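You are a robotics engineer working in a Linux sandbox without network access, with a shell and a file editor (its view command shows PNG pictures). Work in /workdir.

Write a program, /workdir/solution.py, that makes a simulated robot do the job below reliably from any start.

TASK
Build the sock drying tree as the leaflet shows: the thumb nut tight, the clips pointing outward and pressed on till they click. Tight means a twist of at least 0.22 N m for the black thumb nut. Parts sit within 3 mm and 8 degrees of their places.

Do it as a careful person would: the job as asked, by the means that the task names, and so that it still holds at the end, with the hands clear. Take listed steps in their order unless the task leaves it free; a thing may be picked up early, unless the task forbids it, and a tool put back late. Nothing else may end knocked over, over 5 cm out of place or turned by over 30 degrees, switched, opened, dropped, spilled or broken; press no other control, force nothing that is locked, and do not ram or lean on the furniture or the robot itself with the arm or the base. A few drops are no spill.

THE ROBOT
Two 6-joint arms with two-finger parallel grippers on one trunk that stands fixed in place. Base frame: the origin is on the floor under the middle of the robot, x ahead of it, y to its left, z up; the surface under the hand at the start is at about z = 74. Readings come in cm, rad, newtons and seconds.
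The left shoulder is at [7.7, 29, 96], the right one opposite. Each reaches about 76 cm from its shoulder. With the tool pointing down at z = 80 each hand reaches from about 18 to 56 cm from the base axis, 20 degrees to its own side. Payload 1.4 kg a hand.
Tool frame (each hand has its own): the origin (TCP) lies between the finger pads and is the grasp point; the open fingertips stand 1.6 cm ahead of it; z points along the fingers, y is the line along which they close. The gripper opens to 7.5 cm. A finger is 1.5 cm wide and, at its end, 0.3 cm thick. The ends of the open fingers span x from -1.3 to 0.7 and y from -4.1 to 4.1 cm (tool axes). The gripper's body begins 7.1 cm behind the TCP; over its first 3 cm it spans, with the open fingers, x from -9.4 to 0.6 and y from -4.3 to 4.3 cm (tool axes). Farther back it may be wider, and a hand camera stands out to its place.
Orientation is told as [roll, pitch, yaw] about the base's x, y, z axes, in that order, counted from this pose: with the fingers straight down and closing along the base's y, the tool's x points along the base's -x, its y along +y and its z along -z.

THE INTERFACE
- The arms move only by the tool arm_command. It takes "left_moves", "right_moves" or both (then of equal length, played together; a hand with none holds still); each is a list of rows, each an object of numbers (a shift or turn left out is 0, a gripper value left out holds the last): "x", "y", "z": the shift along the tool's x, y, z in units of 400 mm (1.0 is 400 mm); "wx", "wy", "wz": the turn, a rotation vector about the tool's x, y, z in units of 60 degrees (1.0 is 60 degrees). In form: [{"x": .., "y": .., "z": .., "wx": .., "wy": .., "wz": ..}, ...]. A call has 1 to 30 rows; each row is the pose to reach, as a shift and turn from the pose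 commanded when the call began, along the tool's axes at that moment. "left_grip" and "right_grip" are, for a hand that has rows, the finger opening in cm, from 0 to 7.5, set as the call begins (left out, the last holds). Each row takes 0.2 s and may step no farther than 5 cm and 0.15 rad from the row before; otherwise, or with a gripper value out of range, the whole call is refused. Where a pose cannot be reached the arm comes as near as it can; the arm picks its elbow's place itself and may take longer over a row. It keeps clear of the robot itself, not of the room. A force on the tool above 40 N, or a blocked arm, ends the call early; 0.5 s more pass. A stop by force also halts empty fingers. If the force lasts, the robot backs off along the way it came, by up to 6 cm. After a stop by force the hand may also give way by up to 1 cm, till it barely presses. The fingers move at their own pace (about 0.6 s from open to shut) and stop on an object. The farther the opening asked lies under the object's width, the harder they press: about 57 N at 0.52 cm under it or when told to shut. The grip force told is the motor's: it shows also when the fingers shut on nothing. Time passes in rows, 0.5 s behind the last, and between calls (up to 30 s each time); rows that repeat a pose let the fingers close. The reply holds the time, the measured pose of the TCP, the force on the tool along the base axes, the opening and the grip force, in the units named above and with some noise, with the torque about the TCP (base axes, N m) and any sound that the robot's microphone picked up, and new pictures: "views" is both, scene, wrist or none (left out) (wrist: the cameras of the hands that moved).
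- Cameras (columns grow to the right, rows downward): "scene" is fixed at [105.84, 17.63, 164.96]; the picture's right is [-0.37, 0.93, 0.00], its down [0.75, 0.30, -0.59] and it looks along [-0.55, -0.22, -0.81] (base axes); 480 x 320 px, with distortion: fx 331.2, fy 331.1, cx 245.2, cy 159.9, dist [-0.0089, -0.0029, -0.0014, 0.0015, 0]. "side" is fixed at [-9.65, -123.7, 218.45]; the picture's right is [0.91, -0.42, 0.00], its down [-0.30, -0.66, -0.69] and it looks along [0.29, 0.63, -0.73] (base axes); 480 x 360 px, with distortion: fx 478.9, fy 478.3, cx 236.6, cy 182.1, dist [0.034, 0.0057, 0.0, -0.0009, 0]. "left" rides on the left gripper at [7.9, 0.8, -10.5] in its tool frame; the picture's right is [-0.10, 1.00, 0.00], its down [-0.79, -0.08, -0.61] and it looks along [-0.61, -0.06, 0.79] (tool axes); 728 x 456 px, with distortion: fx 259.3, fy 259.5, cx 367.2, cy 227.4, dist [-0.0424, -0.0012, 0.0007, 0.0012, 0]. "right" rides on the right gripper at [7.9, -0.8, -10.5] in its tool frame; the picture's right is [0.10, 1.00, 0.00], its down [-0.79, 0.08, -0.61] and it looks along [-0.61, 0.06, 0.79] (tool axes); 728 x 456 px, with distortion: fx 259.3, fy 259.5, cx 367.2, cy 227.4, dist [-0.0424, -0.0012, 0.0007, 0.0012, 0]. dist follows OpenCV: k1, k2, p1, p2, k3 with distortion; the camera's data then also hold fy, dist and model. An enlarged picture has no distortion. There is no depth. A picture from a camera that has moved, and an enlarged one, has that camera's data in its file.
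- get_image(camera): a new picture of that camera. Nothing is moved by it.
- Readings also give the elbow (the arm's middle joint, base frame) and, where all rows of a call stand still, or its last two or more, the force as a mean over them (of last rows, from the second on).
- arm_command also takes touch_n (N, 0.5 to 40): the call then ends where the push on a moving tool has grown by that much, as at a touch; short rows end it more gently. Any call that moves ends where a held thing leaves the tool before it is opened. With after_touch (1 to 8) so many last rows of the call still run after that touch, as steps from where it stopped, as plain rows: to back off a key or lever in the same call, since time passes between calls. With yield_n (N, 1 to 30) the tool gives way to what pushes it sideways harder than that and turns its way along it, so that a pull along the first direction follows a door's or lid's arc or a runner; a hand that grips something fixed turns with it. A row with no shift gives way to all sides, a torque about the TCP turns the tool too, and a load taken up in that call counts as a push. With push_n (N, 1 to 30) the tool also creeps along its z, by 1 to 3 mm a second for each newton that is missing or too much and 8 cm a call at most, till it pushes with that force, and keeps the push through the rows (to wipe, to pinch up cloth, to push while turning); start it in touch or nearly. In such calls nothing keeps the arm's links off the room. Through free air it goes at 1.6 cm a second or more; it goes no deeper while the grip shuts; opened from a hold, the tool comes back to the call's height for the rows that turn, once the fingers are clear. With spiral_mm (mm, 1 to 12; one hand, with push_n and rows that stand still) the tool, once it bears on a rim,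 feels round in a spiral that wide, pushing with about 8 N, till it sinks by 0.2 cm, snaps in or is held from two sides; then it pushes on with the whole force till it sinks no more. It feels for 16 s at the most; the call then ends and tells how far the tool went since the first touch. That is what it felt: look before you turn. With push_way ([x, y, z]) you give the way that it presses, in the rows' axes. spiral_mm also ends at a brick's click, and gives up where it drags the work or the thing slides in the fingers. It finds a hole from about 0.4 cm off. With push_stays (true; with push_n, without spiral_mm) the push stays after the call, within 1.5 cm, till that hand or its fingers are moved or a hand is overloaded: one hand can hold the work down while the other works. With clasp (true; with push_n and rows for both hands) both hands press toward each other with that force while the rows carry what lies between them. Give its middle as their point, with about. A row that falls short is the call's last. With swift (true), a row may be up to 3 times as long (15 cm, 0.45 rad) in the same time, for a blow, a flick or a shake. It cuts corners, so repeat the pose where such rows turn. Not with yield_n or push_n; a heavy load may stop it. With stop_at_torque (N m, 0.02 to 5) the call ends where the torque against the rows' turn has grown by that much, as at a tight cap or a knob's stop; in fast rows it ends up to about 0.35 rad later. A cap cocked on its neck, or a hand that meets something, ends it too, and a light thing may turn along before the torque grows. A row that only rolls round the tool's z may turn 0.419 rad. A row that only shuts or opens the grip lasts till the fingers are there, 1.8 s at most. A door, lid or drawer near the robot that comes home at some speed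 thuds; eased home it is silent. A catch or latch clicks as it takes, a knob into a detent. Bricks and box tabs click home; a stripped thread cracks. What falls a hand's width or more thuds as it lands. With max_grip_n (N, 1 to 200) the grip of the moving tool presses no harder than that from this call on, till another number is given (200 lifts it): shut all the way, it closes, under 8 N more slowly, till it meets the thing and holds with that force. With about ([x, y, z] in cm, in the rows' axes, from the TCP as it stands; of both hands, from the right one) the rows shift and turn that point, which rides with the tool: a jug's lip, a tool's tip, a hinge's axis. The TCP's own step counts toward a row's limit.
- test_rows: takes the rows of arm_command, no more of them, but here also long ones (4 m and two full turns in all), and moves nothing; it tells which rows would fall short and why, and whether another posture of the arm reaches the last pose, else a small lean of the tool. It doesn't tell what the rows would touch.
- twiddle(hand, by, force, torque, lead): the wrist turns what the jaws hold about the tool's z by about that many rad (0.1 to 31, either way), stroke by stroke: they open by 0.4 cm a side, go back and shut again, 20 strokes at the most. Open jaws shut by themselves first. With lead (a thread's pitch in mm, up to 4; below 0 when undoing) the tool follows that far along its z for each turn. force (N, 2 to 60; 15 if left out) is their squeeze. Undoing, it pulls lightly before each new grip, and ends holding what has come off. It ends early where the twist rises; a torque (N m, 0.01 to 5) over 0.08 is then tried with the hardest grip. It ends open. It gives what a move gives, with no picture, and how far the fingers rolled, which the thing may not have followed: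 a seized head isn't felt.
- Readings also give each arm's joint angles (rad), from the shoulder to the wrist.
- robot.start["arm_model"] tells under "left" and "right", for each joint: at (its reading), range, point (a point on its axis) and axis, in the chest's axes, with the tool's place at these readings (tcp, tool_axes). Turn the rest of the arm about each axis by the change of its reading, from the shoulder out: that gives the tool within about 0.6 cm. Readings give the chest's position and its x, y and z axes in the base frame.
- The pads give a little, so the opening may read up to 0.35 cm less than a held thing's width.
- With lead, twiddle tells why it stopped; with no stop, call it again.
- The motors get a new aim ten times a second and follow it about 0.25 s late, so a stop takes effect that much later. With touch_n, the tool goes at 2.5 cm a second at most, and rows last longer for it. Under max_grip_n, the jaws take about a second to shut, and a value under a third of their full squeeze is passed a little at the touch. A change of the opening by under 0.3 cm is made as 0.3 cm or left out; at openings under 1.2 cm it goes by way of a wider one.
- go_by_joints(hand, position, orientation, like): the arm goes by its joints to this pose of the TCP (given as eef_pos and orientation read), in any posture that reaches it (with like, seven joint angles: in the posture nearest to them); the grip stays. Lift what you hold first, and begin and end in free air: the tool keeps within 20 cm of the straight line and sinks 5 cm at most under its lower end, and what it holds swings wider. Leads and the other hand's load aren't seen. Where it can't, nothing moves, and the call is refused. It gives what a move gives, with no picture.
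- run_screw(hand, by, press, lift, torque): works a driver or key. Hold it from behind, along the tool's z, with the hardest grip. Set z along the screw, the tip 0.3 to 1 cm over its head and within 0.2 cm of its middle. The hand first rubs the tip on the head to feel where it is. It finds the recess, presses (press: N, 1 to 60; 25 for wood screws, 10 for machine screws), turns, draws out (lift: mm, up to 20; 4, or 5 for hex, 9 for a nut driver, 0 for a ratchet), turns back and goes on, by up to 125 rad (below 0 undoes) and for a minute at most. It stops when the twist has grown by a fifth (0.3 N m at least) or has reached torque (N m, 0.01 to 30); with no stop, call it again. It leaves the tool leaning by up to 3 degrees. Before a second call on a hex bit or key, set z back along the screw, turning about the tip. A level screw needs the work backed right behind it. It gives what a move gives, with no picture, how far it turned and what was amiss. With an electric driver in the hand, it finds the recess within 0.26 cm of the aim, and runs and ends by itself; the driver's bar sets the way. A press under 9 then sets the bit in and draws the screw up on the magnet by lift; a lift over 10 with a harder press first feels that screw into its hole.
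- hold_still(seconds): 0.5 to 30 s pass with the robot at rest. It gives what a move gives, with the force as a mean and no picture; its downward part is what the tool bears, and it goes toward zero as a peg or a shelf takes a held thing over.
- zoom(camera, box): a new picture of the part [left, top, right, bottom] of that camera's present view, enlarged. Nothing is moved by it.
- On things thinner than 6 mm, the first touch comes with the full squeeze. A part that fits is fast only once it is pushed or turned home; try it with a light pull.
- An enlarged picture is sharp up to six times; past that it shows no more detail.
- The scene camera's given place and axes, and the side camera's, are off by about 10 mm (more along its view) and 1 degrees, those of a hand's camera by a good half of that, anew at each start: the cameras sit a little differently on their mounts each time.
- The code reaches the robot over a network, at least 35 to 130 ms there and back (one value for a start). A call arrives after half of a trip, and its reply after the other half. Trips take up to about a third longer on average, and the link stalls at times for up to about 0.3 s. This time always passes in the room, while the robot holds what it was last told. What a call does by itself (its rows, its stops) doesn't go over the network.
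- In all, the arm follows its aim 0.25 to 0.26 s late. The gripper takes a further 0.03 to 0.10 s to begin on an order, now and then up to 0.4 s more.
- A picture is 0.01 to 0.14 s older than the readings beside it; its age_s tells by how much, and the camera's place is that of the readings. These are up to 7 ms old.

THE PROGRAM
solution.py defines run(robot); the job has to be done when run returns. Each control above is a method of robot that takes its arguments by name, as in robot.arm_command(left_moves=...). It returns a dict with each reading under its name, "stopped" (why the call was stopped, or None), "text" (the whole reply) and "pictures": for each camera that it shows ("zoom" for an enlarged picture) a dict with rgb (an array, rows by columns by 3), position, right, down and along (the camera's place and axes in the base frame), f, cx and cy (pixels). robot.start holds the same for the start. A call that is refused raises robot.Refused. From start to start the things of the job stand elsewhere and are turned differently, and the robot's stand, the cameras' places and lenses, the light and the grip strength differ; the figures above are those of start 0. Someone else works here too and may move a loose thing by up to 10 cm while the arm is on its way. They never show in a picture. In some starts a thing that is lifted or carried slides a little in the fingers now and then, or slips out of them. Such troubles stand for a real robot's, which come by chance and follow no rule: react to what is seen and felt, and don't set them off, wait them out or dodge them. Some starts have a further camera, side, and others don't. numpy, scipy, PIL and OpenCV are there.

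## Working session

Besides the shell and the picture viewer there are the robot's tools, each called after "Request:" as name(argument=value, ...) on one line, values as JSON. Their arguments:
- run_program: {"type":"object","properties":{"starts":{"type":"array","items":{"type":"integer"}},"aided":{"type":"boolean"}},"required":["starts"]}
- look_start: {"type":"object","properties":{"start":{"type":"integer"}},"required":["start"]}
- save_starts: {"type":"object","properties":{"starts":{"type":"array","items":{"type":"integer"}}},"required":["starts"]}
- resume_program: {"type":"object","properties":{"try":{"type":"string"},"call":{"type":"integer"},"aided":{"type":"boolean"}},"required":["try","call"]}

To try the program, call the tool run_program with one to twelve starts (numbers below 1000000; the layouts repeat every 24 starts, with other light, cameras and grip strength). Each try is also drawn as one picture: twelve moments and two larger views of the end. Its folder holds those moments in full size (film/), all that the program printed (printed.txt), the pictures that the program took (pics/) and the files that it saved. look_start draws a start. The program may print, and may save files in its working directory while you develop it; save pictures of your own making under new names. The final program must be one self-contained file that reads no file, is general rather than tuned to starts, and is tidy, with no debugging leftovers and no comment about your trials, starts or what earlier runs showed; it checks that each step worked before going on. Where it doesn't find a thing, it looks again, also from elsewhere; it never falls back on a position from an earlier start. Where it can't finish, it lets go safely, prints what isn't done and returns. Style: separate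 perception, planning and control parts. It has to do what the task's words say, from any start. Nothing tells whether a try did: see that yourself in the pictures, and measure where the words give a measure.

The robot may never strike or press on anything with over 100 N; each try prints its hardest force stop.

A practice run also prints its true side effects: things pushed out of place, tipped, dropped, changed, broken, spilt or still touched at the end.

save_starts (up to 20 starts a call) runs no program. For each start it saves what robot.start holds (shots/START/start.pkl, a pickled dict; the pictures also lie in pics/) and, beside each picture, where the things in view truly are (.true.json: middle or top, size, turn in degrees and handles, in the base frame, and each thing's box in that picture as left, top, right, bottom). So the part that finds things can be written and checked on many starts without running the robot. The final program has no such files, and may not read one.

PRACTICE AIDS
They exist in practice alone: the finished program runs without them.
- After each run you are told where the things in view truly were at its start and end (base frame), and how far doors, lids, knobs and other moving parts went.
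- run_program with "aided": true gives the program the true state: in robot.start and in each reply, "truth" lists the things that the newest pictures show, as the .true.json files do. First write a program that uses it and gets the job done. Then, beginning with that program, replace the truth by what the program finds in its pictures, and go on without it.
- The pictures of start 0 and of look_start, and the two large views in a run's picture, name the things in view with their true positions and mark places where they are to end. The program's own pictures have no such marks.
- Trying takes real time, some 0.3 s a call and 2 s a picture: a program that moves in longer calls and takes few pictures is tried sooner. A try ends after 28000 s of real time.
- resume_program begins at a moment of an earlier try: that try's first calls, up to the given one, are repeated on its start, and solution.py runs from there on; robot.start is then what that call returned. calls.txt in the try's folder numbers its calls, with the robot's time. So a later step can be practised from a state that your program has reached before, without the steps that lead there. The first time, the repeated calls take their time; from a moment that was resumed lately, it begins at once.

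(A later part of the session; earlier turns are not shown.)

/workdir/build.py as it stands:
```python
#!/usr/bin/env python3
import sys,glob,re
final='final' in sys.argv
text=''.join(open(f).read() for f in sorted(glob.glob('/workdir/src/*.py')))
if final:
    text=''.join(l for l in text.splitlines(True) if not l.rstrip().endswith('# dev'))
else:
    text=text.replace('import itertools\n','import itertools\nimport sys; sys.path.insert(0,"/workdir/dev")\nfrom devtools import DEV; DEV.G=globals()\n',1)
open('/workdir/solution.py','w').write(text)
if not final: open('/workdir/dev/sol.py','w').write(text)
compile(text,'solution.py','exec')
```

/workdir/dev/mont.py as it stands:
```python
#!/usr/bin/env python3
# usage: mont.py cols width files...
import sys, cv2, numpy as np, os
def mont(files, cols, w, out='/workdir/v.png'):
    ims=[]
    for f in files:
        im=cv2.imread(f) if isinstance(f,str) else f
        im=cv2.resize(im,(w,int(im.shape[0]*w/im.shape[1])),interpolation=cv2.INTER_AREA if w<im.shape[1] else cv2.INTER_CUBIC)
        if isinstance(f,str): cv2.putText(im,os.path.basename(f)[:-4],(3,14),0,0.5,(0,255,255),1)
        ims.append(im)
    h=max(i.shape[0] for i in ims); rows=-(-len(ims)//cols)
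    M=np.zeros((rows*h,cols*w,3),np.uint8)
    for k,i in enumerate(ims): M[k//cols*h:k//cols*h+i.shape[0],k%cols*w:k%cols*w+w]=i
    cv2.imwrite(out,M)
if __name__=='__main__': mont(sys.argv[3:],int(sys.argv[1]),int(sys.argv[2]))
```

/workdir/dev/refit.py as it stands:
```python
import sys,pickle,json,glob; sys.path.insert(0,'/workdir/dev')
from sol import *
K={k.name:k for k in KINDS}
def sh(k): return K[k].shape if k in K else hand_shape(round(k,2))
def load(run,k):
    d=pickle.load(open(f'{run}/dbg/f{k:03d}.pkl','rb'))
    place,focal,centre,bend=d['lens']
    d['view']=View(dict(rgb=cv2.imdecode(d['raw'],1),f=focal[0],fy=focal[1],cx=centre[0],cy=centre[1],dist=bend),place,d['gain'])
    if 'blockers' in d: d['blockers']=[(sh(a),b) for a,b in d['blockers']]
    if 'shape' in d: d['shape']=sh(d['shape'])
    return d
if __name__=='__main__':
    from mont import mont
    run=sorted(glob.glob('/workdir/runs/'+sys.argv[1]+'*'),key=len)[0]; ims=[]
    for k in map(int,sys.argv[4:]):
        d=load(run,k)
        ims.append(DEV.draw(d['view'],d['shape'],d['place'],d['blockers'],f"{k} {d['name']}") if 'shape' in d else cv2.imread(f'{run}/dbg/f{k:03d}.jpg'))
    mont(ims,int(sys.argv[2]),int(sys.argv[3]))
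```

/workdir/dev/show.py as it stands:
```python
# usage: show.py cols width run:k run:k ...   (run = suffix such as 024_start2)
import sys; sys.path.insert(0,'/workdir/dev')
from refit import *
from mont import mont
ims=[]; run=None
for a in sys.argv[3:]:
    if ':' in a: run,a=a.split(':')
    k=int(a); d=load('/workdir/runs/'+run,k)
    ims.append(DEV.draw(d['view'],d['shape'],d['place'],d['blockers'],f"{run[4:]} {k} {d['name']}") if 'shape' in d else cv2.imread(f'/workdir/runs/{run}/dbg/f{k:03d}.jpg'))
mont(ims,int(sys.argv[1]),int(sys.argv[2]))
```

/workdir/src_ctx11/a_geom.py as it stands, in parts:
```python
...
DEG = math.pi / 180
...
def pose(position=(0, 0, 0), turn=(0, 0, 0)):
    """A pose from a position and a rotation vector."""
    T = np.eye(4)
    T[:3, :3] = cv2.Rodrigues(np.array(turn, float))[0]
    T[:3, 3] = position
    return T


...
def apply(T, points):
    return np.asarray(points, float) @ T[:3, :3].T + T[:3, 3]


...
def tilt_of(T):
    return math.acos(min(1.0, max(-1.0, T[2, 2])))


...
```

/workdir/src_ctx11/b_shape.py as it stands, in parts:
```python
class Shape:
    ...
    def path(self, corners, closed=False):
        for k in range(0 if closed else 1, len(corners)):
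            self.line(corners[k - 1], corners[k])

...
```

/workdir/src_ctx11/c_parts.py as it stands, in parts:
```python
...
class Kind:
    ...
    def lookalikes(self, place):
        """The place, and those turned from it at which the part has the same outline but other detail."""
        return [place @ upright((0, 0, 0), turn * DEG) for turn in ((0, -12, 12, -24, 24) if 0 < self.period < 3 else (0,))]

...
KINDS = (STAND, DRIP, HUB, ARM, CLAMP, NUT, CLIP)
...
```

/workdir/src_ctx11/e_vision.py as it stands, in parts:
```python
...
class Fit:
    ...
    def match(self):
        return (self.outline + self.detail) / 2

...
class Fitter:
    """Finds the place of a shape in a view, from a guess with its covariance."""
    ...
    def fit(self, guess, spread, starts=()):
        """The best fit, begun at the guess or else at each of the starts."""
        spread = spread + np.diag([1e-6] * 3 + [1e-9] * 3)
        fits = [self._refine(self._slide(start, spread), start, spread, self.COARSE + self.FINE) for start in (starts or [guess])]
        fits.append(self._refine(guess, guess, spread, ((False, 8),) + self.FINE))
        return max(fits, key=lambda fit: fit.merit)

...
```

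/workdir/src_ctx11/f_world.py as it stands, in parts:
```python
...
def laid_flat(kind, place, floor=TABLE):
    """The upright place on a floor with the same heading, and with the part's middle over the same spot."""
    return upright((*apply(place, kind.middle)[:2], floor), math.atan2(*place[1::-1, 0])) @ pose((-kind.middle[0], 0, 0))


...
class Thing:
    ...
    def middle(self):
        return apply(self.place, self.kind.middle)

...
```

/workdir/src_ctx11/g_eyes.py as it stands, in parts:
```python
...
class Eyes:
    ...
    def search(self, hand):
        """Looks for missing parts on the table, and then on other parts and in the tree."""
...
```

```bash
cd /workdir && awk '$1>=1008 && $1<=1034' runs/034_start114/dbg/log.txt | grep -v -E ' (move|ease|settle) ' | cut -c1-170; python3 dev/show.py 3 480 034_start114:386 388 391 395 408 417
```

```text
1010 fit 382 arm OK seen 14.8 out 0.99 det 0.99 col 0.98 at [ 35.24 -12.41  86.75] yaw -103.6 tilt 0.1 d [-1.14  0.48  0.29] [-0.13  0.07  0.29]
1011 fit 383 clip OK seen 29.9 out 0.99 det 0.99 col 0.98 at [ 33.31 -20.63  87.06] yaw -103.8 tilt 0.9 d [ 0.13  0.9  -1.14] [-0.74  0.35 -0.09]
1011 ## confirm clip seen [-0.53 -0.08 -0.77] [-0.14 -0.91 -0.09]
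1011 ## checkpoint 1011 sim 1778 real 3851
1011 ## grasp clip right [ 56.08 -32.69  74.6 ] cost 3.348 pitch 20.0 skew 0.0
1013 glance 384 ['clip']
1014 fit 385 clip BAD seen 28.4 out 0.41 det 0.43 col 0.82 at [ 54.54 -34.06  73.85] yaw 65.6 tilt 0.6 d [-8.21  6.07 -1.52] [ 0.04  0.63 -4.56]
1014 fit 386 clip moved OK seen 28.5 out 0.60 det 0.56 col 0.82 at [ 54.13 -34.99  74.06] yaw 65.8 tilt 0.1 d [-12.38  -3.21   0.59] [ 0.01 -0.11 -4.29]
1015 fit 387 fallen clip OK seen 30.3 out 0.97 det 0.96 col 0.98 at [ 56.01 -31.2   74.24] yaw -117.7 tilt 0.3 d [18.61 36.3   6.67] [ -8.43 -16.35 175.61]
1022 ## gripped 1.29 of 1.25
1024 fit 388 held clip OK seen 19.9 out 0.59 det 0.50 col 0.65 at [ 54.13 -34.8   77.13] yaw 65.8 tilt 0.9 d [1.81 1.7  1.63] [-0.7   0.1   0.05]
1024 fit 389 held swung clip OK seen 17.7 out 0.63 det 0.61 col 0.93 at [ 54.32 -34.03  76.89] yaw 65.4 tilt 4.3 d [ 3.76  9.37 -0.77] [-0.49  3.94 -0.33]
1024 ## mount clip right [38.19 -0.47 87.17] 76.624
1026 fit 390 hub OK seen 13.2 out 0.97 det 0.98 col 0.95 at [ 35.79 -10.55  86.07] yaw -103.6 tilt 0.3 d [-0.08  0.59 -0.48] [-0.12 -0.15 -0.05]
1027 fit 391 arm OK seen 19.7 out 1.00 det 1.00 col 1.00 at [36.26 -8.76 86.73] yaw 76.8 tilt 0.3 d [ 0.21 -0.29  0.34] [-0.02  0.12  0.22]
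1028 fit 392 held clip OK seen 16.8 out 0.66 det 0.58 col 0.86 at [38.24 -0.49 90.34] yaw 76.0 tilt 0.8 d [-0.15  0.63  0.47] [-0.33 -0.18 -0.64]
1028 fit 393 held swung clip OK seen 16.6 out 0.65 det 0.58 col 0.86 at [38.17 -0.76 90.57] yaw 75.6 tilt 2.1 d [-0.9  -2.13  2.81] [-1.71  0.06 -1.01]
```

View /workdir/v.png

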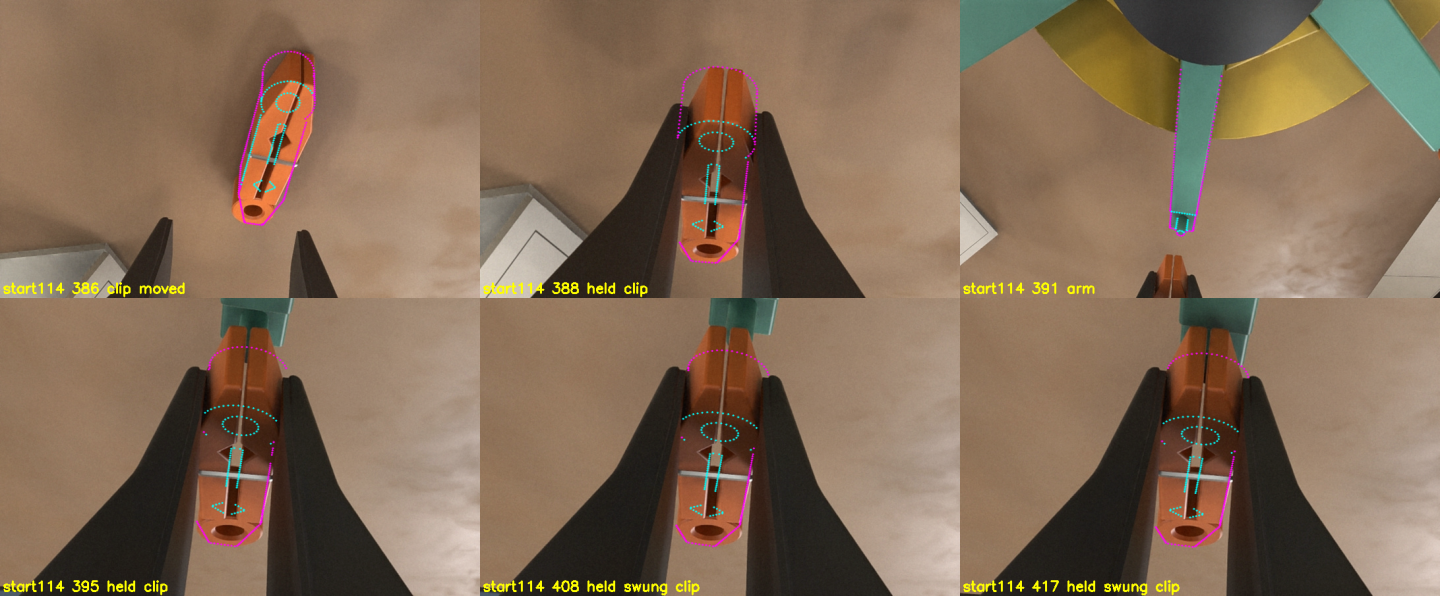

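```bash
cd /workdir && cat > /tmp/scan.py <<'E'
import glob,re
for f in sorted(glob.glob('/workdir/runs/03[24]*/dbg/log.txt')):
    L=[l for l in open(f) if re.match(r'\s*\d+ (fit \d|## (TROUBLE|gripped|checkpoint|put down))',l)]
    for i,l in enumerate(L):
        if ' fallen ' in l and ' fallen ' not in L[i-1] and 'fit' in L[i-1]:
            g=lambda s:(re.search(r'fit (\d+) (.*?) (OK|BAD) seen \S+ out (\S+) det (\S+).*yaw (\S+) tilt (\S+)',s).groups())
            a,b=g(L[i-1]),g(l)
            print(f[14:26],l.split()[0],a[0],a[1],a[2],a[3],a[4],a[5],'->',b[2],b[3],b[4],b[5],b[6],'|',' '.join(L[i+1].split()[1:6])[:40])
E
python3 /tmp/scan.py
```

```text
032_start101 118 95 hub moved OK 0.84 0.86 -7.7 -> OK 0.95 0.95 1.8 178.9 | ## gripped 1.7 of 1.8
032_start101 136 103 hub OK 0.89 0.91 20.2 -> OK 0.93 0.93 77.1 179.1 | ## checkpoint 136 sim 110
032_start101 140 107 arm moved OK 0.89 0.87 -68.8 -> OK 0.82 0.84 -68.4 6.9 | ## gripped 1.1 of 1.16
032_start101 158 113 arm moved OK 0.76 0.79 20.3 -> OK 0.94 0.90 20.3 3.0 | ## checkpoint 158 sim 166
032_start101 163 117 stand moved OK 0.62 0.38 -0.0 -> OK 0.75 0.80 -121.3 0.8 | ## gripped 1.54 of 1.57
032_start101 178 120 stand moved OK 0.81 0.73 -0.4 -> OK 0.84 0.72 1.0 0.9 | ## checkpoint 178 sim 208
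032_start101 306 182 drip collar OK 0.95 0.84 140.2 -> OK 0.97 0.88 119.4 0.9 | ## gripped 0.26 of 0.27
032_start101 360 212 drip collar OK 0.95 0.80 140.0 -> OK 0.98 0.88 3.5 0.7 | ## checkpoint 360 sim 647
032_start101 418 241 drip collar OK 0.94 0.85 140.3 -> OK 0.96 0.93 3.2 0.6 | ## checkpoint 418 sim 777
032_start101 482 275 drip collar OK 0.93 0.82 140.3 -> OK 0.95 0.93 -120.1 0.6 | ## gripped 0.26 of 0.27
032_start101 712 393 hub moved OK 0.97 0.64 24.8 -> OK 1.00 1.00 -52.5 178.7 | ## gripped 1.7 of 1.8
032_start101 778 429 arm moved OK 0.79 0.81 20.2 -> OK 0.92 0.89 20.0 3.0 | ## gripped 1.1 of 1.16
032_start101 872 477 arm OK 0.87 0.88 19.0 -> OK 0.99 0.97 18.9 1.7 | ## gripped 1.1 of 1.16
032_start101 891 483 arm OK 0.84 0.85 0.1 -> OK 0.91 0.88 0.1 2.2 | ## checkpoint 891 sim 1834
032_start101 895 486 arm OK 0.83 0.85 0.4 -> OK 0.96 0.92 0.2 2.5 | ## gripped 1.1 of 1.16
032_start101 928 503 arm moved OK 0.76 0.76 50.1 -> OK 0.92 0.91 50.1 1.6 | ## gripped 1.07 of 1.16
032_start101 945 509 arm OK 0.91 0.88 0.3 -> OK 0.98 0.97 0.2 0.6 | ## checkpoint 945 sim 1955
032_start101 993 529 arm OK 0.89 0.89 -179.8 -> OK 0.92 0.93 -179.9 0.4 | ## checkpoint 993 sim 2056
032_start102 123 87 clip OK 0.84 0.84 -32.9 -> OK 0.96 0.97 -33.3 1.4 | ## gripped 1.26 of 1.25
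032_start102 411 213 arm moved OK 0.78 0.80 -111.4 -> OK 0.98 0.96 -111.6 2.7 | ## gripped 1.11 of 1.16
032_start103 272 147 arm OK 0.85 0.87 22.3 -> OK 0.91 0.92 22.0 2.5 | ## gripped 1.09 of 1.16
032_start105 131 82 arm OK 0.89 0.89 96.2 -> OK 0.89 0.91 95.6 0.8 | ## gripped 1.12 of 1.16
032_start105 492 236 arm OK 0.92 0.84 -33.4 -> OK 0.99 0.99 1.7 179.8 | ## TROUBLE the arm is
032_start105 518 248 arm moved OK 0.87 0.63 -0.8 -> OK 1.00 0.99 -5.7 88.8 | ## checkpoint 518 sim 992
032_start105 897 329 clip moved OK 0.86 0.89 -11.4 -> OK 0.98 0.99 -11.6 1.0 | ## gripped 1.15 of 1.25
032_start105 991 366 clip moved OK 0.87 0.87 133.5 -> OK 0.97 0.98 94.5 179.7 | ## TROUBLE the clip is
032_start105 995 368 clip OK 0.94 0.86 27.1 -> OK 0.98 0.94 -82.2 179.8 | fit 370 clip OK seen
032_start105 1097 406 clip OK 0.90 0.88 -71.6 -> OK 0.99 0.99 120.2 176.9 | ## TROUBLE the right hand
032_start105 1104 409 clip OK 0.88 0.88 -71.7 -> OK 0.98 0.98 114.9 177.4 | ## TROUBLE the clip is
032_start106 114 79 arm OK 0.89 0.89 61.0 -> OK 0.94 0.93 60.7 1.8 | ## gripped 1.1 of 1.16
032_start106 257 138 hub OK 0.91 0.88 -41.5 -> OK 0.94 0.94 87.1 179.9 | ## gripped 1.7 of 1.8
032_start106 321 168 arm moved OK 0.80 0.81 0.2 -> OK 0.94 0.93 -0.1 2.2 | ## gripped 1.1 of 1.16
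032_start106 406 209 arm moved OK 0.89 0.88 -126.7 -> OK 0.89 0.90 -146.5 170.0 | ## gripped 1.1 of 1.16
032_start107 121 85 arm OK 0.84 0.85 -2.3 -> OK 0.91 0.85 -2.2 3.8 | ## gripped 1.09 of 1.16
032_start107 136 90 arm OK 0.84 0.86 1.5 -> OK 0.93 0.91 1.4 2.6 | ## checkpoint 136 sim 149
032_start107 158 100 arm moved OK 0.87 0.85 -167.4 -> OK 0.92 0.90 -167.1 2.9 | ## gripped 1.09 of 1.16
032_start107 173 105 arm OK 0.82 0.80 -79.3 -> OK 0.96 0.86 -79.2 5.6 | ## checkpoint 173 sim 224
032_start107 177 108 stand OK 0.84 0.87 -0.0 -> OK 0.79 0.76 9.5 1.3 | ## gripped 1.52 of 1.57
032_start107 313 174 arm OK 0.87 0.87 179.8 -> OK 0.99 0.92 179.7 5.3 | ## gripped 1.09 of 1.16
032_start107 350 190 arm OK 0.87 0.87 1.8 -> OK 0.97 0.95 1.7 1.2 | ## gripped 1.12 of 1.16
032_start107 453 239 arm OK 0.85 0.86 -79.7 -> OK 0.96 0.96 -79.9 1.5 | ## gripped 1.09 of 1.16
032_start108 206 110 stand OK 0.83 0.86 0.5 -> OK 0.92 0.96 60.2 0.6 | ## gripped 1.55 of 1.57
032_start108 472 227 arm OK 0.81 0.82 53.1 -> OK 0.95 0.89 52.8 5.7 | ## gripped 1.08 of 1.16
032_start108 970 351 clip OK 0.91 0.89 -159.8 -> OK 0.98 0.98 -177.8 178.2 | ## gripped 1.21 of 1.25
032_start116 140 95 stand moved OK 0.85 0.90 -0.1 -> OK 0.93 0.86 -149.7 38.2 | ## gripped 1.54 of 1.57
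032_start96/ 101 77 arm OK 0.86 0.87 13.1 -> OK 0.96 0.93 13.2 1.4 | ## gripped 1.1 of 1.16
032_start96/ 299 165 arm OK 0.88 0.90 -52.8 -> OK 0.98 0.98 -52.7 0.7 | ## gripped 1.1 of 1.16
032_start96/ 400 209 arm OK 0.83 0.85 19.7 -> OK 0.96 0.96 19.7 1.6 | ## checkpoint 400 sim 674
032_start97/ 136 91 stand moved OK 0.80 0.83 0.6 -> OK 0.72 0.82 0.3 0.5 | ## gripped 1.56 of 1.57
032_start97/ 150 93 stand OK 0.85 0.87 0.9 -> OK 0.83 0.86 -0.2 0.6 | ## checkpoint 150 sim 175
032_start97/ 154 96 stand OK 0.85 0.82 0.9 -> OK 0.74 0.85 0.2 0.5 | ## gripped 1.56 of 1.57
032_start97/ 168 98 stand OK 0.86 0.86 -0.7 -> OK 0.73 0.85 0.8 0.4 | ## checkpoint 168 sim 205
032_start97/ 392 206 arm OK 0.89 0.85 -95.7 -> OK 0.95 0.90 -95.9 1.6 | ## gripped 1.1 of 1.16
032_start97/ 434 224 arm OK 0.83 0.81 -80.4 -> OK 0.90 0.86 -80.4 0.6 | ## checkpoint 434 sim 766
032_start97/ 921 343 clip OK 0.88 0.91 49.3 -> OK 0.92 0.95 49.3 0.9 | ## gripped 1.12 of 1.25
032_start98/ 95 72 new drip collar BAD 0.35 0.29 -0.1 -> OK 0.77 0.62 80.0 175.7 | fit 75 new drip collar
032_start98/ 99 75 new drip collar BAD 0.41 0.32 0.0 -> OK 0.86 0.65 36.9 176.1 | fit 79 new drip collar
032_start98/ 105 79 new drip collar BAD 0.11 0.04 -0.0 -> BAD 0.18 0.17 -175.5 9.4 | fit 81 fallen drip collar
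032_start98/ 110 83 new drip collar BAD 0.36 0.32 0.0 -> OK 0.66 0.49 57.8 3.6 | fit 87 new drip collar
032_start98/ 116 87 new drip collar BAD 0.50 0.51 0.0 -> OK 0.90 0.94 115.2 0.7 | ## checkpoint 116 sim 105
032_start98/ 420 222 arm moved OK 0.72 0.75 89.3 -> OK 0.83 0.85 89.5 5.4 | ## gripped 1.11 of 1.16
032_start98/ 439 229 arm OK 0.88 0.90 -39.7 -> OK 0.97 0.97 -40.0 1.7 | ## gripped 1.11 of 1.16
032_start99/ 183 101 drip collar moved OK 0.79 0.70 0.1 -> OK 0.98 0.92 -90.5 1.1 | ## gripped 0.39 of 0.27
032_start99/ 200 107 drip collar OK 0.93 0.87 0.0 -> OK 0.99 0.93 -89.8 0.7 | ## gripped 0.32 of 0.27
032_start99/ 274 144 hub OK 0.81 0.89 15.3 -> OK 0.96 0.97 -44.4 0.7 | ## gripped 1.7 of 1.8
032_start99/ 315 163 arm moved OK 0.81 0.80 65.8 -> OK 0.92 0.93 65.9 1.0 | ## gripped 1.1 of 1.16
032_start99/ 435 218 arm OK 0.84 0.87 60.7 -> OK 0.96 0.97 60.8 1.8 | ## gripped 1.1 of 1.16
032_start99/ 787 295 clip OK 0.87 0.90 0.0 -> OK 0.95 0.97 -0.1 0.6 | ## gripped 1.21 of 1.25
032_start99/ 955 357 clip OK 0.89 0.89 177.4 -> OK 0.96 0.97 177.5 0.8 | ## gripped 1.14 of 1.25
034_start100 495 234 arm OK 0.85 0.87 79.7 -> OK 0.92 0.92 -75.6 175.8 | ## checkpoint 495 sim 962
034_start100 1037 373 clip OK 0.85 0.86 -40.9 -> OK 0.95 0.97 -40.5 1.5 | ## gripped 1.27 of 1.25
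034_start104 148 90 stand moved OK 0.88 0.88 -0.1 -> OK 0.89 0.88 -1.3 0.1 | ## gripped 1.55 of 1.57
034_start104 161 92 stand OK 0.92 0.88 -0.2 -> OK 0.93 0.91 30.0 0.3 | ## checkpoint 161 sim 212
034_start104 251 137 arm OK 0.89 0.89 -31.6 -> OK 0.96 0.96 -31.8 1.3 | ## gripped 1.11 of 1.16
034_start104 337 179 arm OK 0.81 0.84 71.5 -> OK 0.92 0.92 -23.3 177.5 | ## gripped 1.11 of 1.16
034_start104 410 210 arm OK 0.87 0.90 -0.3 -> OK 0.85 0.83 -0.4 3.3 | ## checkpoint 410 sim 729
034_start104 414 213 arm OK 0.89 0.91 -0.2 -> OK 0.99 0.98 -0.3 1.6 | ## gripped 1.11 of 1.16
034_start109 140 91 clip OK 0.88 0.91 0.5 -> OK 0.89 0.90 0.5 0.4 | ## checkpoint 140 sim 163
034_start109 162 100 stand OK 0.89 0.88 0.5 -> OK 0.91 0.95 -120.0 0.2 | ## gripped 1.57 of 1.57
034_start109 179 104 drip collar OK 0.85 0.90 -0.4 -> OK 0.85 0.88 -0.1 0.2 | ## gripped 2.9 of 2.98
034_start109 196 111 drip collar OK 0.82 0.89 0.4 -> OK 0.81 0.88 -2.6 0.2 | ## checkpoint 196 sim 302
034_start109 318 169 arm OK 0.85 0.83 110.1 -> OK 0.96 0.91 110.1 1.3 | ## gripped 1.08 of 1.16
034_start109 347 186 arm moved OK 0.81 0.80 18.6 -> OK 0.88 0.87 18.2 2.9 | ## gripped 1.12 of 1.16
034_start109 376 200 arm OK 0.80 0.80 164.3 -> OK 0.98 0.93 163.9 3.1 | ## gripped 1.12 of 1.16
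034_start109 403 214 arm OK 0.81 0.81 164.2 -> OK 0.98 0.93 163.8 3.1 | ## gripped 1.08 of 1.16
034_start110 119 83 arm OK 0.88 0.83 8.1 -> OK 0.94 0.95 8.1 0.6 | ## gripped 1.09 of 1.16
034_start110 191 107 drip collar moved OK 0.78 0.88 0.0 -> OK 0.79 0.87 84.9 0.4 | ## gripped 2.88 of 2.98
034_start110 209 115 drip collar moved OK 0.77 0.87 0.1 -> OK 0.80 0.87 -115.9 0.3 | ## checkpoint 209 sim 314
034_start110 311 166 arm OK 0.89 0.91 20.0 -> OK 0.97 0.97 19.9 1.9 | ## gripped 1.09 of 1.16
034_start110 401 206 arm OK 0.88 0.89 -105.0 -> OK 0.95 0.95 -105.1 1.5 | ## gripped 1.09 of 1.16
034_start110 493 250 arm moved OK 0.85 0.84 179.9 -> OK 0.97 0.95 -180.0 1.4 | ## gripped 1.09 of 1.16
034_start110 541 270 arm OK 0.90 0.86 180.0 -> OK 0.96 0.89 179.8 2.0 | ## gripped 1.09 of 1.16
034_start111 167 102 arm OK 0.84 0.80 -153.1 -> OK 0.95 0.92 -153.5 1.4 | ## gripped 1.1 of 1.16
034_start111 188 111 stand OK 0.87 0.84 -0.3 -> OK 0.77 0.88 -4.6 0.4 | ## gripped 1.53 of 1.57
034_start111 431 215 arm OK 0.86 0.89 102.8 -> OK 0.97 0.93 -72.3 174.3 | ## gripped 1.1 of 1.16
034_start114 97 75 clip moved OK 0.75 0.75 30.2 -> OK 0.99 0.99 30.5 0.7 | ## gripped 1.17 of 1.25
034_start114 112 81 clip OK 0.83 0.82 -41.6 -> OK 1.00 1.00 -41.6 0.7 | ## checkpoint 112 sim 98
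034_start114 788 294 clip OK 0.82 0.83 -96.8 -> OK 0.97 0.98 -96.8 1.5 | ## gripped 1.13 of 1.25
034_start114 1015 386 clip moved OK 0.60 0.56 65.8 -> OK 0.97 0.96 -117.7 0.3 | ## gripped 1.29 of 1.25
034_start114 1105 446 clip moved BAD 0.50 0.53 62.1 -> OK 0.97 0.98 -116.5 0.3 | ## checkpoint 1105 sim 2018
034_start115 99 75 arm OK 0.85 0.86 8.3 -> OK 0.95 0.90 8.2 2.5 | ## gripped 1.09 of 1.16
034_start115 115 81 arm OK 0.88 0.90 20.7 -> OK 0.99 0.99 20.7 0.9 | ## checkpoint 115 sim 105
034_start115 177 104 stand OK 0.87 0.84 1.5 -> OK 0.94 0.93 -175.3 0.5 | ## gripped 1.57 of 1.57
034_start115 401 205 arm moved OK 0.88 0.90 -83.6 -> OK 0.96 0.96 -83.8 1.7 | ## gripped 1.09 of 1.16
034_start115 436 221 arm OK 0.87 0.82 -127.3 -> OK 0.96 0.93 -127.0 1.0 | ## gripped 1.11 of 1.16
034_start115 817 301 clip OK 0.91 0.85 -32.8 -> OK 0.98 0.99 -32.7 1.3 | ## gripped 1.13 of 1.25
034_start115 939 347 clip OK 0.84 0.85 53.9 -> OK 1.00 1.00 54.3 2.2 | ## gripped 1.13 of 1.25
034_start115 973 361 clip OK 0.90 0.80 90.8 -> OK 0.98 0.96 90.4 1.2 | ## gripped 1.26 of 1.25
034_start115 993 368 clip OK 0.91 0.85 160.2 -> OK 0.92 0.95 160.1 1.5 | ## gripped 1.2 of 1.25
034_start118 441 220 arm OK 0.83 0.81 85.7 -> OK 0.98 0.98 85.2 2.3 | ## gripped 1.1 of 1.16
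034_start123 98 74 clip OK 0.88 0.91 152.1 -> OK 0.93 0.94 152.3 0.6 | ## gripped 1.25 of 1.25
034_start123 132 85 clip OK 0.83 0.85 0.4 -> OK 0.97 0.98 0.1 1.0 | ## checkpoint 132 sim 143
034_start123 137 88 arm OK 0.90 0.88 -45.8 -> OK 0.97 0.95 -45.9 1.3 | ## gripped 1.12 of 1.16
034_start123 175 100 clip OK 0.85 0.89 99.9 -> OK 0.92 0.88 99.3 11.7 | ## checkpoint 175 sim 251
034_start123 251 146 hub moved OK 0.93 0.81 15.7 -> OK 0.84 0.86 -117.1 178.7 | ## gripped 1.91 of 1.8
034_start123 320 178 arm OK 0.89 0.90 -39.2 -> OK 0.98 0.96 -39.2 1.6 | ## gripped 1.12 of 1.16
034_start123 441 239 arm moved BAD 0.53 0.54 -109.6 -> OK 0.84 0.84 -164.6 172.6 | ## TROUBLE the arm is
034_start123 445 242 arm moved OK 0.61 0.65 29.0 -> OK 1.00 0.99 -110.1 2.8 | fit 244 arm OK seen
034_start123 448 245 arm moved OK 0.74 0.73 133.2 -> OK 0.97 0.96 -109.8 3.1 | fit 248 arm OK seen
034_start123 452 249 arm moved OK 0.82 0.81 103.8 -> OK 0.86 0.82 -110.3 6.9 | ## gripped 1.12 of 1.25
034_start123 473 259 arm moved OK 0.70 0.56 59.9 -> OK 0.99 0.99 60.6 87.8 | ## checkpoint 473 sim 879
034_start123 817 327 clip moved OK 0.77 0.81 0.3 -> OK 0.98 0.99 0.2 1.3 | ## gripped 1.19 of 1.25
034_start123 948 379 clip OK 0.89 0.88 100.1 -> OK 0.90 0.92 100.0 1.2 | ## gripped 1.19 of 1.25
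034_start125 107 84 new thumb nut BAD 0.49 0.43 0.0 -> OK 0.80 0.65 91.2 175.5 | fit 86 fallen drip collar
034_start125 121 93 new drip collar BAD 0.44 0.44 0.0 -> BAD 0.28 0.27 -52.6 27.7 | fit 95 fallen drip collar
034_start125 130 101 new thumb nut BAD 0.18 0.22 -0.0 -> OK 0.90 0.94 150.1 0.7 | ## checkpoint 130 sim 97
034_start125 192 126 stand OK 0.95 0.83 0.2 -> OK 0.84 0.85 -89.5 0.5 | ## gripped 1.57 of 1.57
034_start125 206 128 stand OK 0.90 0.87 -1.4 -> OK 0.83 0.89 1.1 0.4 | ## checkpoint 206 sim 245
034_start125 404 218 arm OK 0.86 0.88 -100.9 -> OK 0.94 0.95 -100.8 1.2 | ## gripped 1.1 of 1.16
034_start125 453 238 arm OK 0.84 0.84 19.9 -> OK 0.89 0.87 19.8 2.8 | ## checkpoint 453 sim 807
034_start125 508 260 arm OK 0.86 0.87 179.8 -> OK 0.90 0.89 -179.7 3.5 | ## gripped 1.1 of 1.16
034_start125 605 303 thumb nut moved OK 0.91 0.75 0.0 -> OK 0.92 0.94 179.5 4.3 | ## checkpoint 605 sim 1144
034_start129 103 71 arm moved OK 0.84 0.77 -93.9 -> OK 0.94 0.87 -93.9 3.2 | ## gripped 1.1 of 1.16
034_start129 121 79 arm OK 0.85 0.85 -59.0 -> OK 0.92 0.82 -59.1 3.6 | ## gripped 1.1 of 1.16
034_start129 135 85 arm moved OK 0.80 0.83 0.3 -> OK 0.91 0.89 0.2 2.4 | ## checkpoint 135 sim 141
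034_start129 187 106 arm moved OK 0.76 0.79 0.8 -> OK 0.91 0.84 0.7 3.5 | ## checkpoint 187 sim 263
034_start129 191 110 arm moved OK 0.79 0.79 169.4 -> OK 0.97 0.88 169.4 2.0 | ## gripped 1.1 of 1.16
034_start129 205 117 arm moved OK 0.80 0.78 179.6 -> OK 0.97 0.88 179.4 2.8 | ## checkpoint 205 sim 296
034_start129 227 126 stand OK 0.88 0.83 1.8 -> OK 0.87 0.83 7.0 2.0 | ## gripped 1.56 of 1.57
034_start129 239 128 stand OK 0.83 0.85 2.0 -> OK 0.71 0.74 0.1 1.8 | ## checkpoint 239 sim 363
034_start129 376 191 arm moved OK 0.78 0.78 178.9 -> OK 0.93 0.93 127.1 177.1 | ## TROUBLE the arm is
034_start129 402 202 arm moved OK 0.63 0.56 -158.4 -> OK 0.94 0.94 -161.4 88.2 | ## checkpoint 402 sim 750
034_start129 424 212 arm moved OK 0.56 0.42 158.3 -> OK 0.94 0.95 157.9 89.9 | ## checkpoint 424 sim 786
034_start129 452 228 arm moved OK 0.78 0.80 159.0 -> OK 0.96 0.86 158.8 4.8 | ## gripped 1.1 of 1.16
034_start129 483 242 arm OK 0.83 0.86 0.7 -> OK 0.93 0.94 0.6 1.3 | ## gripped 1.1 of 1.16
034_start129 542 271 arm moved OK 0.80 0.82 -39.7 -> OK 0.94 0.91 -39.9 1.8 | ## gripped 1.1 of 1.16
034_start129 963 373 clip moved OK 0.88 0.90 -8.2 -> OK 0.98 0.99 -8.5 0.2 | ## gripped 1.15 of 1.25
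034_start140 132 88 stand OK 0.90 0.88 0.6 -> OK 0.82 0.92 -2.2 0.7 | ## gripped 1.56 of 1.57
034_start140 148 93 drip collar moved BAD 0.09 0.10 -0.1 -> OK 0.66 0.42 37.7 4.5 | ## TROUBLE the drip collar
```

```bash
cd /workdir && cat dev/refit.py | head -30; grep -n "_fit_fallen" -A16 src/g_eyes.py | sed -n '/def _fit_fallen/,$p' | head -24; grep -h "fallen arm" runs/0[23]*/dbg/log.txt | wc -l; grep "fallen arm OK" runs/0[23]*/dbg/log.txt | awk '{for(i=1;i<=NF;i++) if($i=="tilt" && $(i+1)>160) print}' | sed 's/runs.//; s/.dbg.log.txt//' | cut -c1-90
```

```text
import sys,pickle,json,glob; sys.path.insert(0,'/workdir/dev')
from sol import *
K={k.name:k for k in KINDS}
def sh(k): return K[k].shape if k in K else hand_shape(round(k,2))
def load(run,k):
    d=pickle.load(open(f'{run}/dbg/f{k:03d}.pkl','rb'))
    place,focal,centre,bend=d['lens']
    d['view']=View(dict(rgb=cv2.imdecode(d['raw'],1),f=focal[0],fy=focal[1],cx=centre[0],cy=centre[1],dist=bend),place,d['gain'])
    if 'blockers' in d: d['blockers']=[(sh(a),b) for a,b in d['blockers']]
    if 'shape' in d: d['shape']=sh(d['shape'])
    return d
if __name__=='__main__':
    from mont import mont
    run=sorted(glob.glob('/workdir/runs/'+sys.argv[1]+'*'),key=len)[0]; ims=[]
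    for k in map(int,sys.argv[4:]):
        d=load(run,k)
        ims.append(DEV.draw(d['view'],d['shape'],d['place'],d['blockers'],f"{k} {d['name']}") if 'shape' in d else cv2.imread(f'{run}/dbg/f{k:03d}.jpg'))
    mont(ims,int(sys.argv[2]),int(sys.argv[3]))
179:    def _fit_fallen(self, hand, kind, middle, yaw, slack, known=None):
180-        """A convincing fit of a part that lies in any way about a middle, if there is one."""
181-        starts, spread = kind.tumbles(middle, yaw), spread_of(np.eye(4), *FALLEN)
182-        view = self.closeup(hand, np.vstack([apply(start, kind.probes) for start in starts]), slack)
183-        if view is None:
184-            return None
185-        fitter = Fitter(view, kind.shape, self.blockers(hand, known))
186-        place = Fitter(view, kind.shape, fitter.blockers[:1]).fit(starts[0], spread, starts).place
187-        if kind is CLIP and known and place[:3, 2] @ known.place[:3, 2] < -0.7:     # its outline doesn't tell which way up it is
188-            place = place @ CLIP_ON_ITS_BACK
189-        fit = fitter.fit(place, spread, kind.lookalikes(place))
190-        DEV.fit("fallen " + kind.name, view, kind.shape, starts[0], spread, fitter.blockers, starts, fit)  # dev
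191-        height = apply(fit.place, kind.probes)[:, 2].min() - TABLE
192-        borne = -0.8 < height < 1.2 or height > 0 and self.world.props(kind, fit.place, known)
193-        return fit if fit.good and fit.match > 0.78 and fit.seen > 1.5 * kind.length and borne else None
194-
195-    def _register_fallen(self, hand, kind, fit):
217
029_start13: 347 fit 189 fallen arm OK seen 31.1 out 0.99 det 0.99 col 1.00 at [38.28 33.7
029_start13: 369 fit 199 fallen arm OK seen 30.0 out 0.98 det 0.98 col 0.93 at [43.15 40. 
029_start13: 395 fit 210 fallen arm OK seen 32.3 out 0.97 det 0.97 col 0.94 at [43.24 43.0
029_start13: 417 fit 220 fallen arm OK seen 30.0 out 0.98 det 0.98 col 0.96 at [43.22 43.0
029_start13: 440 fit 230 fallen arm OK seen 31.6 out 0.97 det 0.97 col 0.93 at [43.22 43.5
029_start13: 462 fit 240 fallen arm OK seen 31.2 out 0.98 det 0.98 col 0.94 at [43.27 46.1
029_start13: 485 fit 250 fallen arm OK seen 30.8 out 0.96 det 0.97 col 0.94 at [43.24 45.8
029_start13: 509 fit 260 fallen arm OK seen 31.6 out 0.96 det 0.97 col 0.94 at [43.21 45.8
029_start13: 534 fit 271 fallen arm OK seen 30.1 out 0.98 det 0.99 col 0.93 at [43.17 46.0
029_start13: 556 fit 281 fallen arm OK seen 29.8 out 0.94 det 0.96 col 0.94 at [43.18 45.4
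029_start13: 581 fit 292 fallen arm OK seen 30.6 out 0.97 det 0.97 col 0.95 at [43.17 46.0
029_start13: 604 fit 303 fallen arm OK seen 31.0 out 0.98 det 0.98 col 0.93 at [43.19 45.9
029_start13: 645 fit 318 fallen arm OK seen 30.5 out 0.96 det 0.97 col 0.94 at [43.16 45.8
029_start13: 668 fit 328 fallen arm OK seen 31.1 out 0.96 det 0.97 col 0.94 at [43.07 46.2
029_start13: 693 fit 339 fallen arm OK seen 31.6 out 0.98 det 0.98 col 0.91 at [43.   46.4
029_start13: 718 fit 349 fallen arm OK seen 31.3 out 0.96 det 0.97 col 0.94 at [43.14 45.9
029_start13: 743 fit 359 fallen arm OK seen 32.9 out 0.98 det 0.98 col 0.97 at [42.96 45.4
029_start13: 766 fit 369 fallen arm OK seen 31.0 out 0.96 det 0.97 col 0.95 at [43.08 45.7
029_start13: 792 fit 380 fallen arm OK seen 31.6 out 0.98 det 0.98 col 0.95 at [43.13 45.8
029_start13: 817 fit 390 fallen arm OK seen 31.6 out 0.97 det 0.97 col 0.94 at [42.99 45.8
029_start13: 840 fit 400 fallen arm OK seen 31.4 out 0.96 det 0.97 col 0.95 at [43.2  46.0
029_start13: 863 fit 410 fallen arm OK seen 30.5 out 0.98 det 0.98 col 0.90 at [43.13 46.2
029_start13: 887 fit 420 fallen arm OK seen 31.6 out 0.98 det 0.98 col 0.95 at [43.16 45.9
029_start13: 929 fit 435 fallen arm OK seen 31.0 out 0.96 det 0.97 col 0.95 at [43.2  45.7
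029_start13: 953 fit 446 fallen arm OK seen 30.7 out 0.98 det 0.98 col 0.94 at [43.19 45.7
029_start13: 976 fit 456 fallen arm OK seen 31.7 out 0.98 det 0.99 col 0.93 at [43.26 46.2
029_start13: 999 fit 466 fallen arm OK seen 31.3 out 0.97 det 0.97 col 0.91 at [42.99 46.5
029_start13:1021 fit 476 fallen arm OK seen 30.5 out 0.98 det 0.98 col 0.93 at [43.11 45.9
029_start13:1043 fit 486 fallen arm OK seen 32.6 out 0.96 det 0.97 col 0.94 at [43.17 45.8
029_start13:1067 fit 497 fallen arm OK seen 30.8 out 0.96 det 0.97 col 0.95 at [43.21 45.8
029_start13:1089 fit 507 fallen arm OK seen 30.5 out 0.98 det 0.98 col 0.94 at [43.1  45.6
029_start13:1115 fit 518 fallen arm OK seen 33.5 out 0.96 det 0.97 col 0.94 at [43.2  46.4
029_start13:1138 fit 528 fallen arm OK seen 30.4 out 0.94 det 0.95 col 0.96 at [43.1  45.9
029_start13:1161 fit 539 fallen arm OK seen 31.8 out 0.98 det 0.99 col 0.91 at [43.16 46.3
029_start13:1200 fit 554 fallen arm OK seen 31.3 out 0.97 det 0.97 col 0.93 at [43.14 46.2
029_start13:1225 fit 564 fallen arm OK seen 32.4 out 0.98 det 0.98 col 0.91 at [43.16 46.6
029_start13:1249 fit 574 fallen arm OK seen 31.7 out 0.96 det 0.97 col 0.92 at [43.07 46.5
029_start13:1271 fit 584 fallen arm OK seen 31.6 out 0.98 det 0.98 col 0.94 at [42.95 45.9
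029_start13:1294 fit 594 fallen arm OK seen 29.5 out 0.98 det 0.98 col 0.89 at [43.07 46.1
029_start13:1319 fit 604 fallen arm OK seen 30.6 out 0.97 det 0.96 col 0.93 at [43.19 46.2
029_start13:1342 fit 614 fallen arm OK seen 31.4 out 0.98 det 0.99 col 0.94 at [43.12 46.0
031_start1: 392 fit 194 fallen arm OK seen 34.1 out 0.93 det 0.93 col 0.96 at [27.53 37.38
031_start1: 395 fit 197 fallen arm OK seen 36.1 out 0.99 det 0.98 col 0.97 at [27.38 37.43
031_start1: 404 fit 202 fallen arm OK seen 36.5 out 0.91 det 0.91 col 0.96 at [27.23 37.39
031_start9: 291 fit 139 fallen arm OK seen 26.0 out 1.00 det 0.98 col 0.96 at [25.86 35.35
032_start105: 492 fit 237 fallen arm OK seen 27.5 out 0.99 det 0.99 col 0.96 at [33.4  18.
032_start106: 406 fit 210 fallen arm OK seen 36.4 out 0.89 det 0.90 col 0.99 at [ 58.12 -1
034_start100: 495 fit 235 fallen arm OK seen 35.4 out 0.92 det 0.92 col 1.00 at [26.18 16.
034_start104: 337 fit 180 fallen arm OK seen 36.2 out 0.92 det 0.92 col 1.00 at [34.98 10.
034_start111: 431 fit 216 fallen arm OK seen 36.2 out 0.97 det 0.93 col 0.98 at [40.92 29.
034_start123: 441 fit 240 fallen arm OK seen 31.8 out 0.84 det 0.84 col 1.00 at [59.51 37.
034_start129: 376 fit 192 fallen arm OK seen 36.8 out 0.93 det 0.93 col 0.99 at [60.7  35.
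```

```bash
cd /workdir && python3 dev/show.py 4 380 032_start105:237 032_start106:210 034_start100:235 034_start104:180 034_start111:216 034_start123:239 240 034_start129:192
```

```text
(no output)
```

View /workdir/v.png

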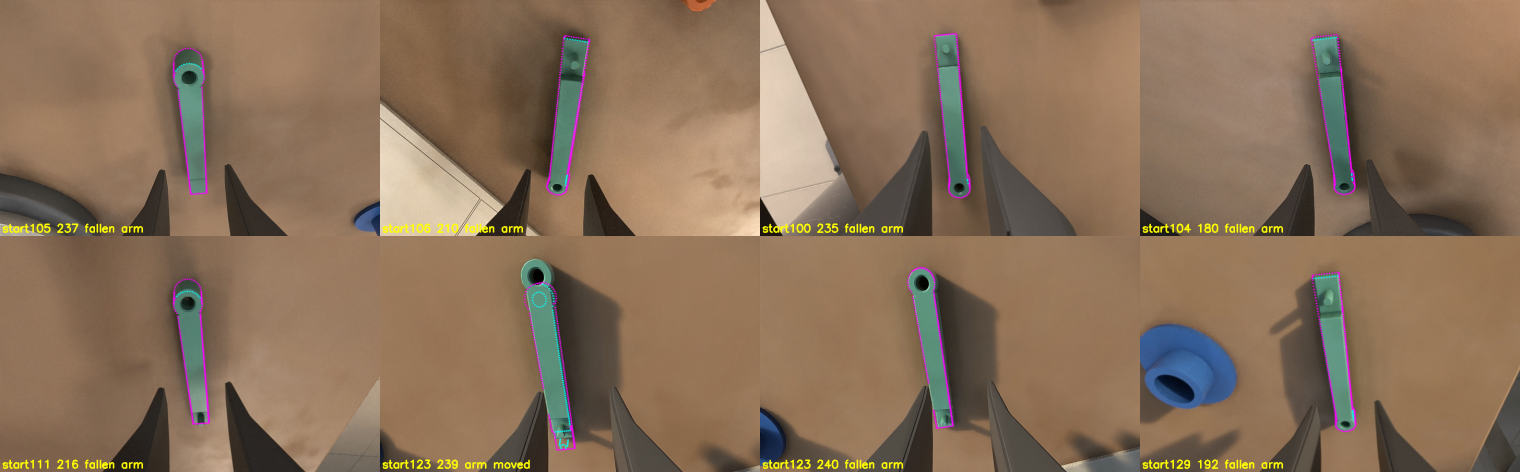

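```bash
cd /workdir && ./build.py && cat > /tmp/flip.py <<'E'
import sys; sys.path.insert(0,'/workdir/dev')
from refit import *
cases=[('032_start105',237),('029_start13',189),('029_start13',199),('029_start13',281),('029_start13',528),('031_start1',194),('031_start1',197),('031_start1',202),('031_start9',139),('032_start106',210),('034_start100',235),('034_start104',180),('034_start111',216),('034_start123',240),('034_start129',192),('032_start101',96),('032_start101',104),('032_start101',394),('032_start106',139),('034_start123',147)]
for r,k in cases:
    d=load('/workdir/runs/'+r,k); kind=[x for x in KINDS if x.shape is d['shape']][0]
    F=Fitter(d['view'],d['shape'],d['blockers']); p=d['place']; sp=d['spread']
    a=F.fit(p,sp,kind.lookalikes(p))
    up=laid_flat(kind,p,apply(p,kind.middle)[2]-kind.middle[2])
    b=F.fit(up,sp,[u@pose((dx,0,0)) for u in kind.lookalikes(up) for dx in ((0,-.5,.5) if kind.slender else (0,))])
    b=max(b,F.fit(b.place,sp),key=lambda f:f.merit)
    print(r,k,kind.name,'down %.2f %.2f t%.0f z%.1f| up %.2f %.2f t%.0f z%.1f'%(a.outline,a.detail,tilt_of(a.place)/DEG,apply(a.place,kind.probes)[:,2].min(),b.outline,b.detail,tilt_of(b.place)/DEG,apply(b.place,kind.probes)[:,2].min()),'diff %.2f'%(a.match-b.match))
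E
python3 /tmp/flip.py; python3 dev/show.py 4 380 031_start1:194 197 202 031_start9:139 032_start101:96 394 032_start106:139 029_start13:528
```

```text
032_start105 237 arm down 0.99 0.99 t180 z73.9| up 0.91 0.87 t2 z74.0 diff 0.10
029_start13 189 arm down 0.98 0.98 t164 z74.1| up 0.97 0.93 t15 z74.6 diff 0.04
029_start13 199 arm down 0.98 0.98 t180 z74.2| up 0.74 0.72 t1 z74.3 diff 0.25
029_start13 281 arm down 0.93 0.95 t179 z74.0| up 0.69 0.68 t1 z74.1 diff 0.25
029_start13 528 arm down 0.94 0.95 t179 z74.0| up 0.70 0.69 t1 z74.1 diff 0.26
031_start1 194 arm down 0.94 0.94 t170 z73.7| up 0.94 0.87 t12 z73.3 diff 0.04
031_start1 197 arm down 0.99 0.98 t178 z74.1| up 0.94 0.85 t4 z74.3 diff 0.09
031_start1 202 arm down 0.92 0.91 t175 z74.3| up 0.93 0.83 t2 z74.9 diff 0.04
031_start9 139 arm down 1.00 0.97 t179 z74.0| up 0.87 0.89 t0 z74.1 diff 0.11
032_start106 210 arm down 0.89 0.89 t170 z74.0| up 0.97 0.92 t2 z74.0 diff -0.05
034_start100 235 arm down 0.93 0.93 t176 z74.0| up 0.88 0.87 t1 z74.0 diff 0.05
034_start104 180 arm down 0.93 0.93 t177 z74.4| up 0.97 0.91 t5 z74.2 diff -0.01
034_start111 216 arm down 0.97 0.93 t174 z73.1| up 0.97 0.92 t2 z73.6 diff 0.01
034_start123 240 arm down 0.84 0.84 t173 z73.5| up 0.92 0.95 t2 z74.3 diff -0.09
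034_start129 192 arm down 0.93 0.93 t177 z74.4| up 0.95 0.86 t5 z74.2 diff 0.03
032_start101 96 hub down 0.95 0.95 t179 z70.3| up 0.94 0.93 t1 z74.0 diff 0.01
032_start101 104 hub down 0.94 0.94 t179 z70.3| up 0.89 0.91 t0 z74.0 diff 0.04
032_start101 394 hub down 1.00 1.00 t179 z70.3| up 0.94 0.94 t1 z74.0 diff 0.06
032_start106 139 hub down 0.93 0.93 t180 z70.3| up 0.93 0.90 t0 z74.0 diff 0.01
034_start123 147 hub down 0.88 0.89 t179 z70.3| up 0.90 0.63 t1 z73.9 diff 0.12
```

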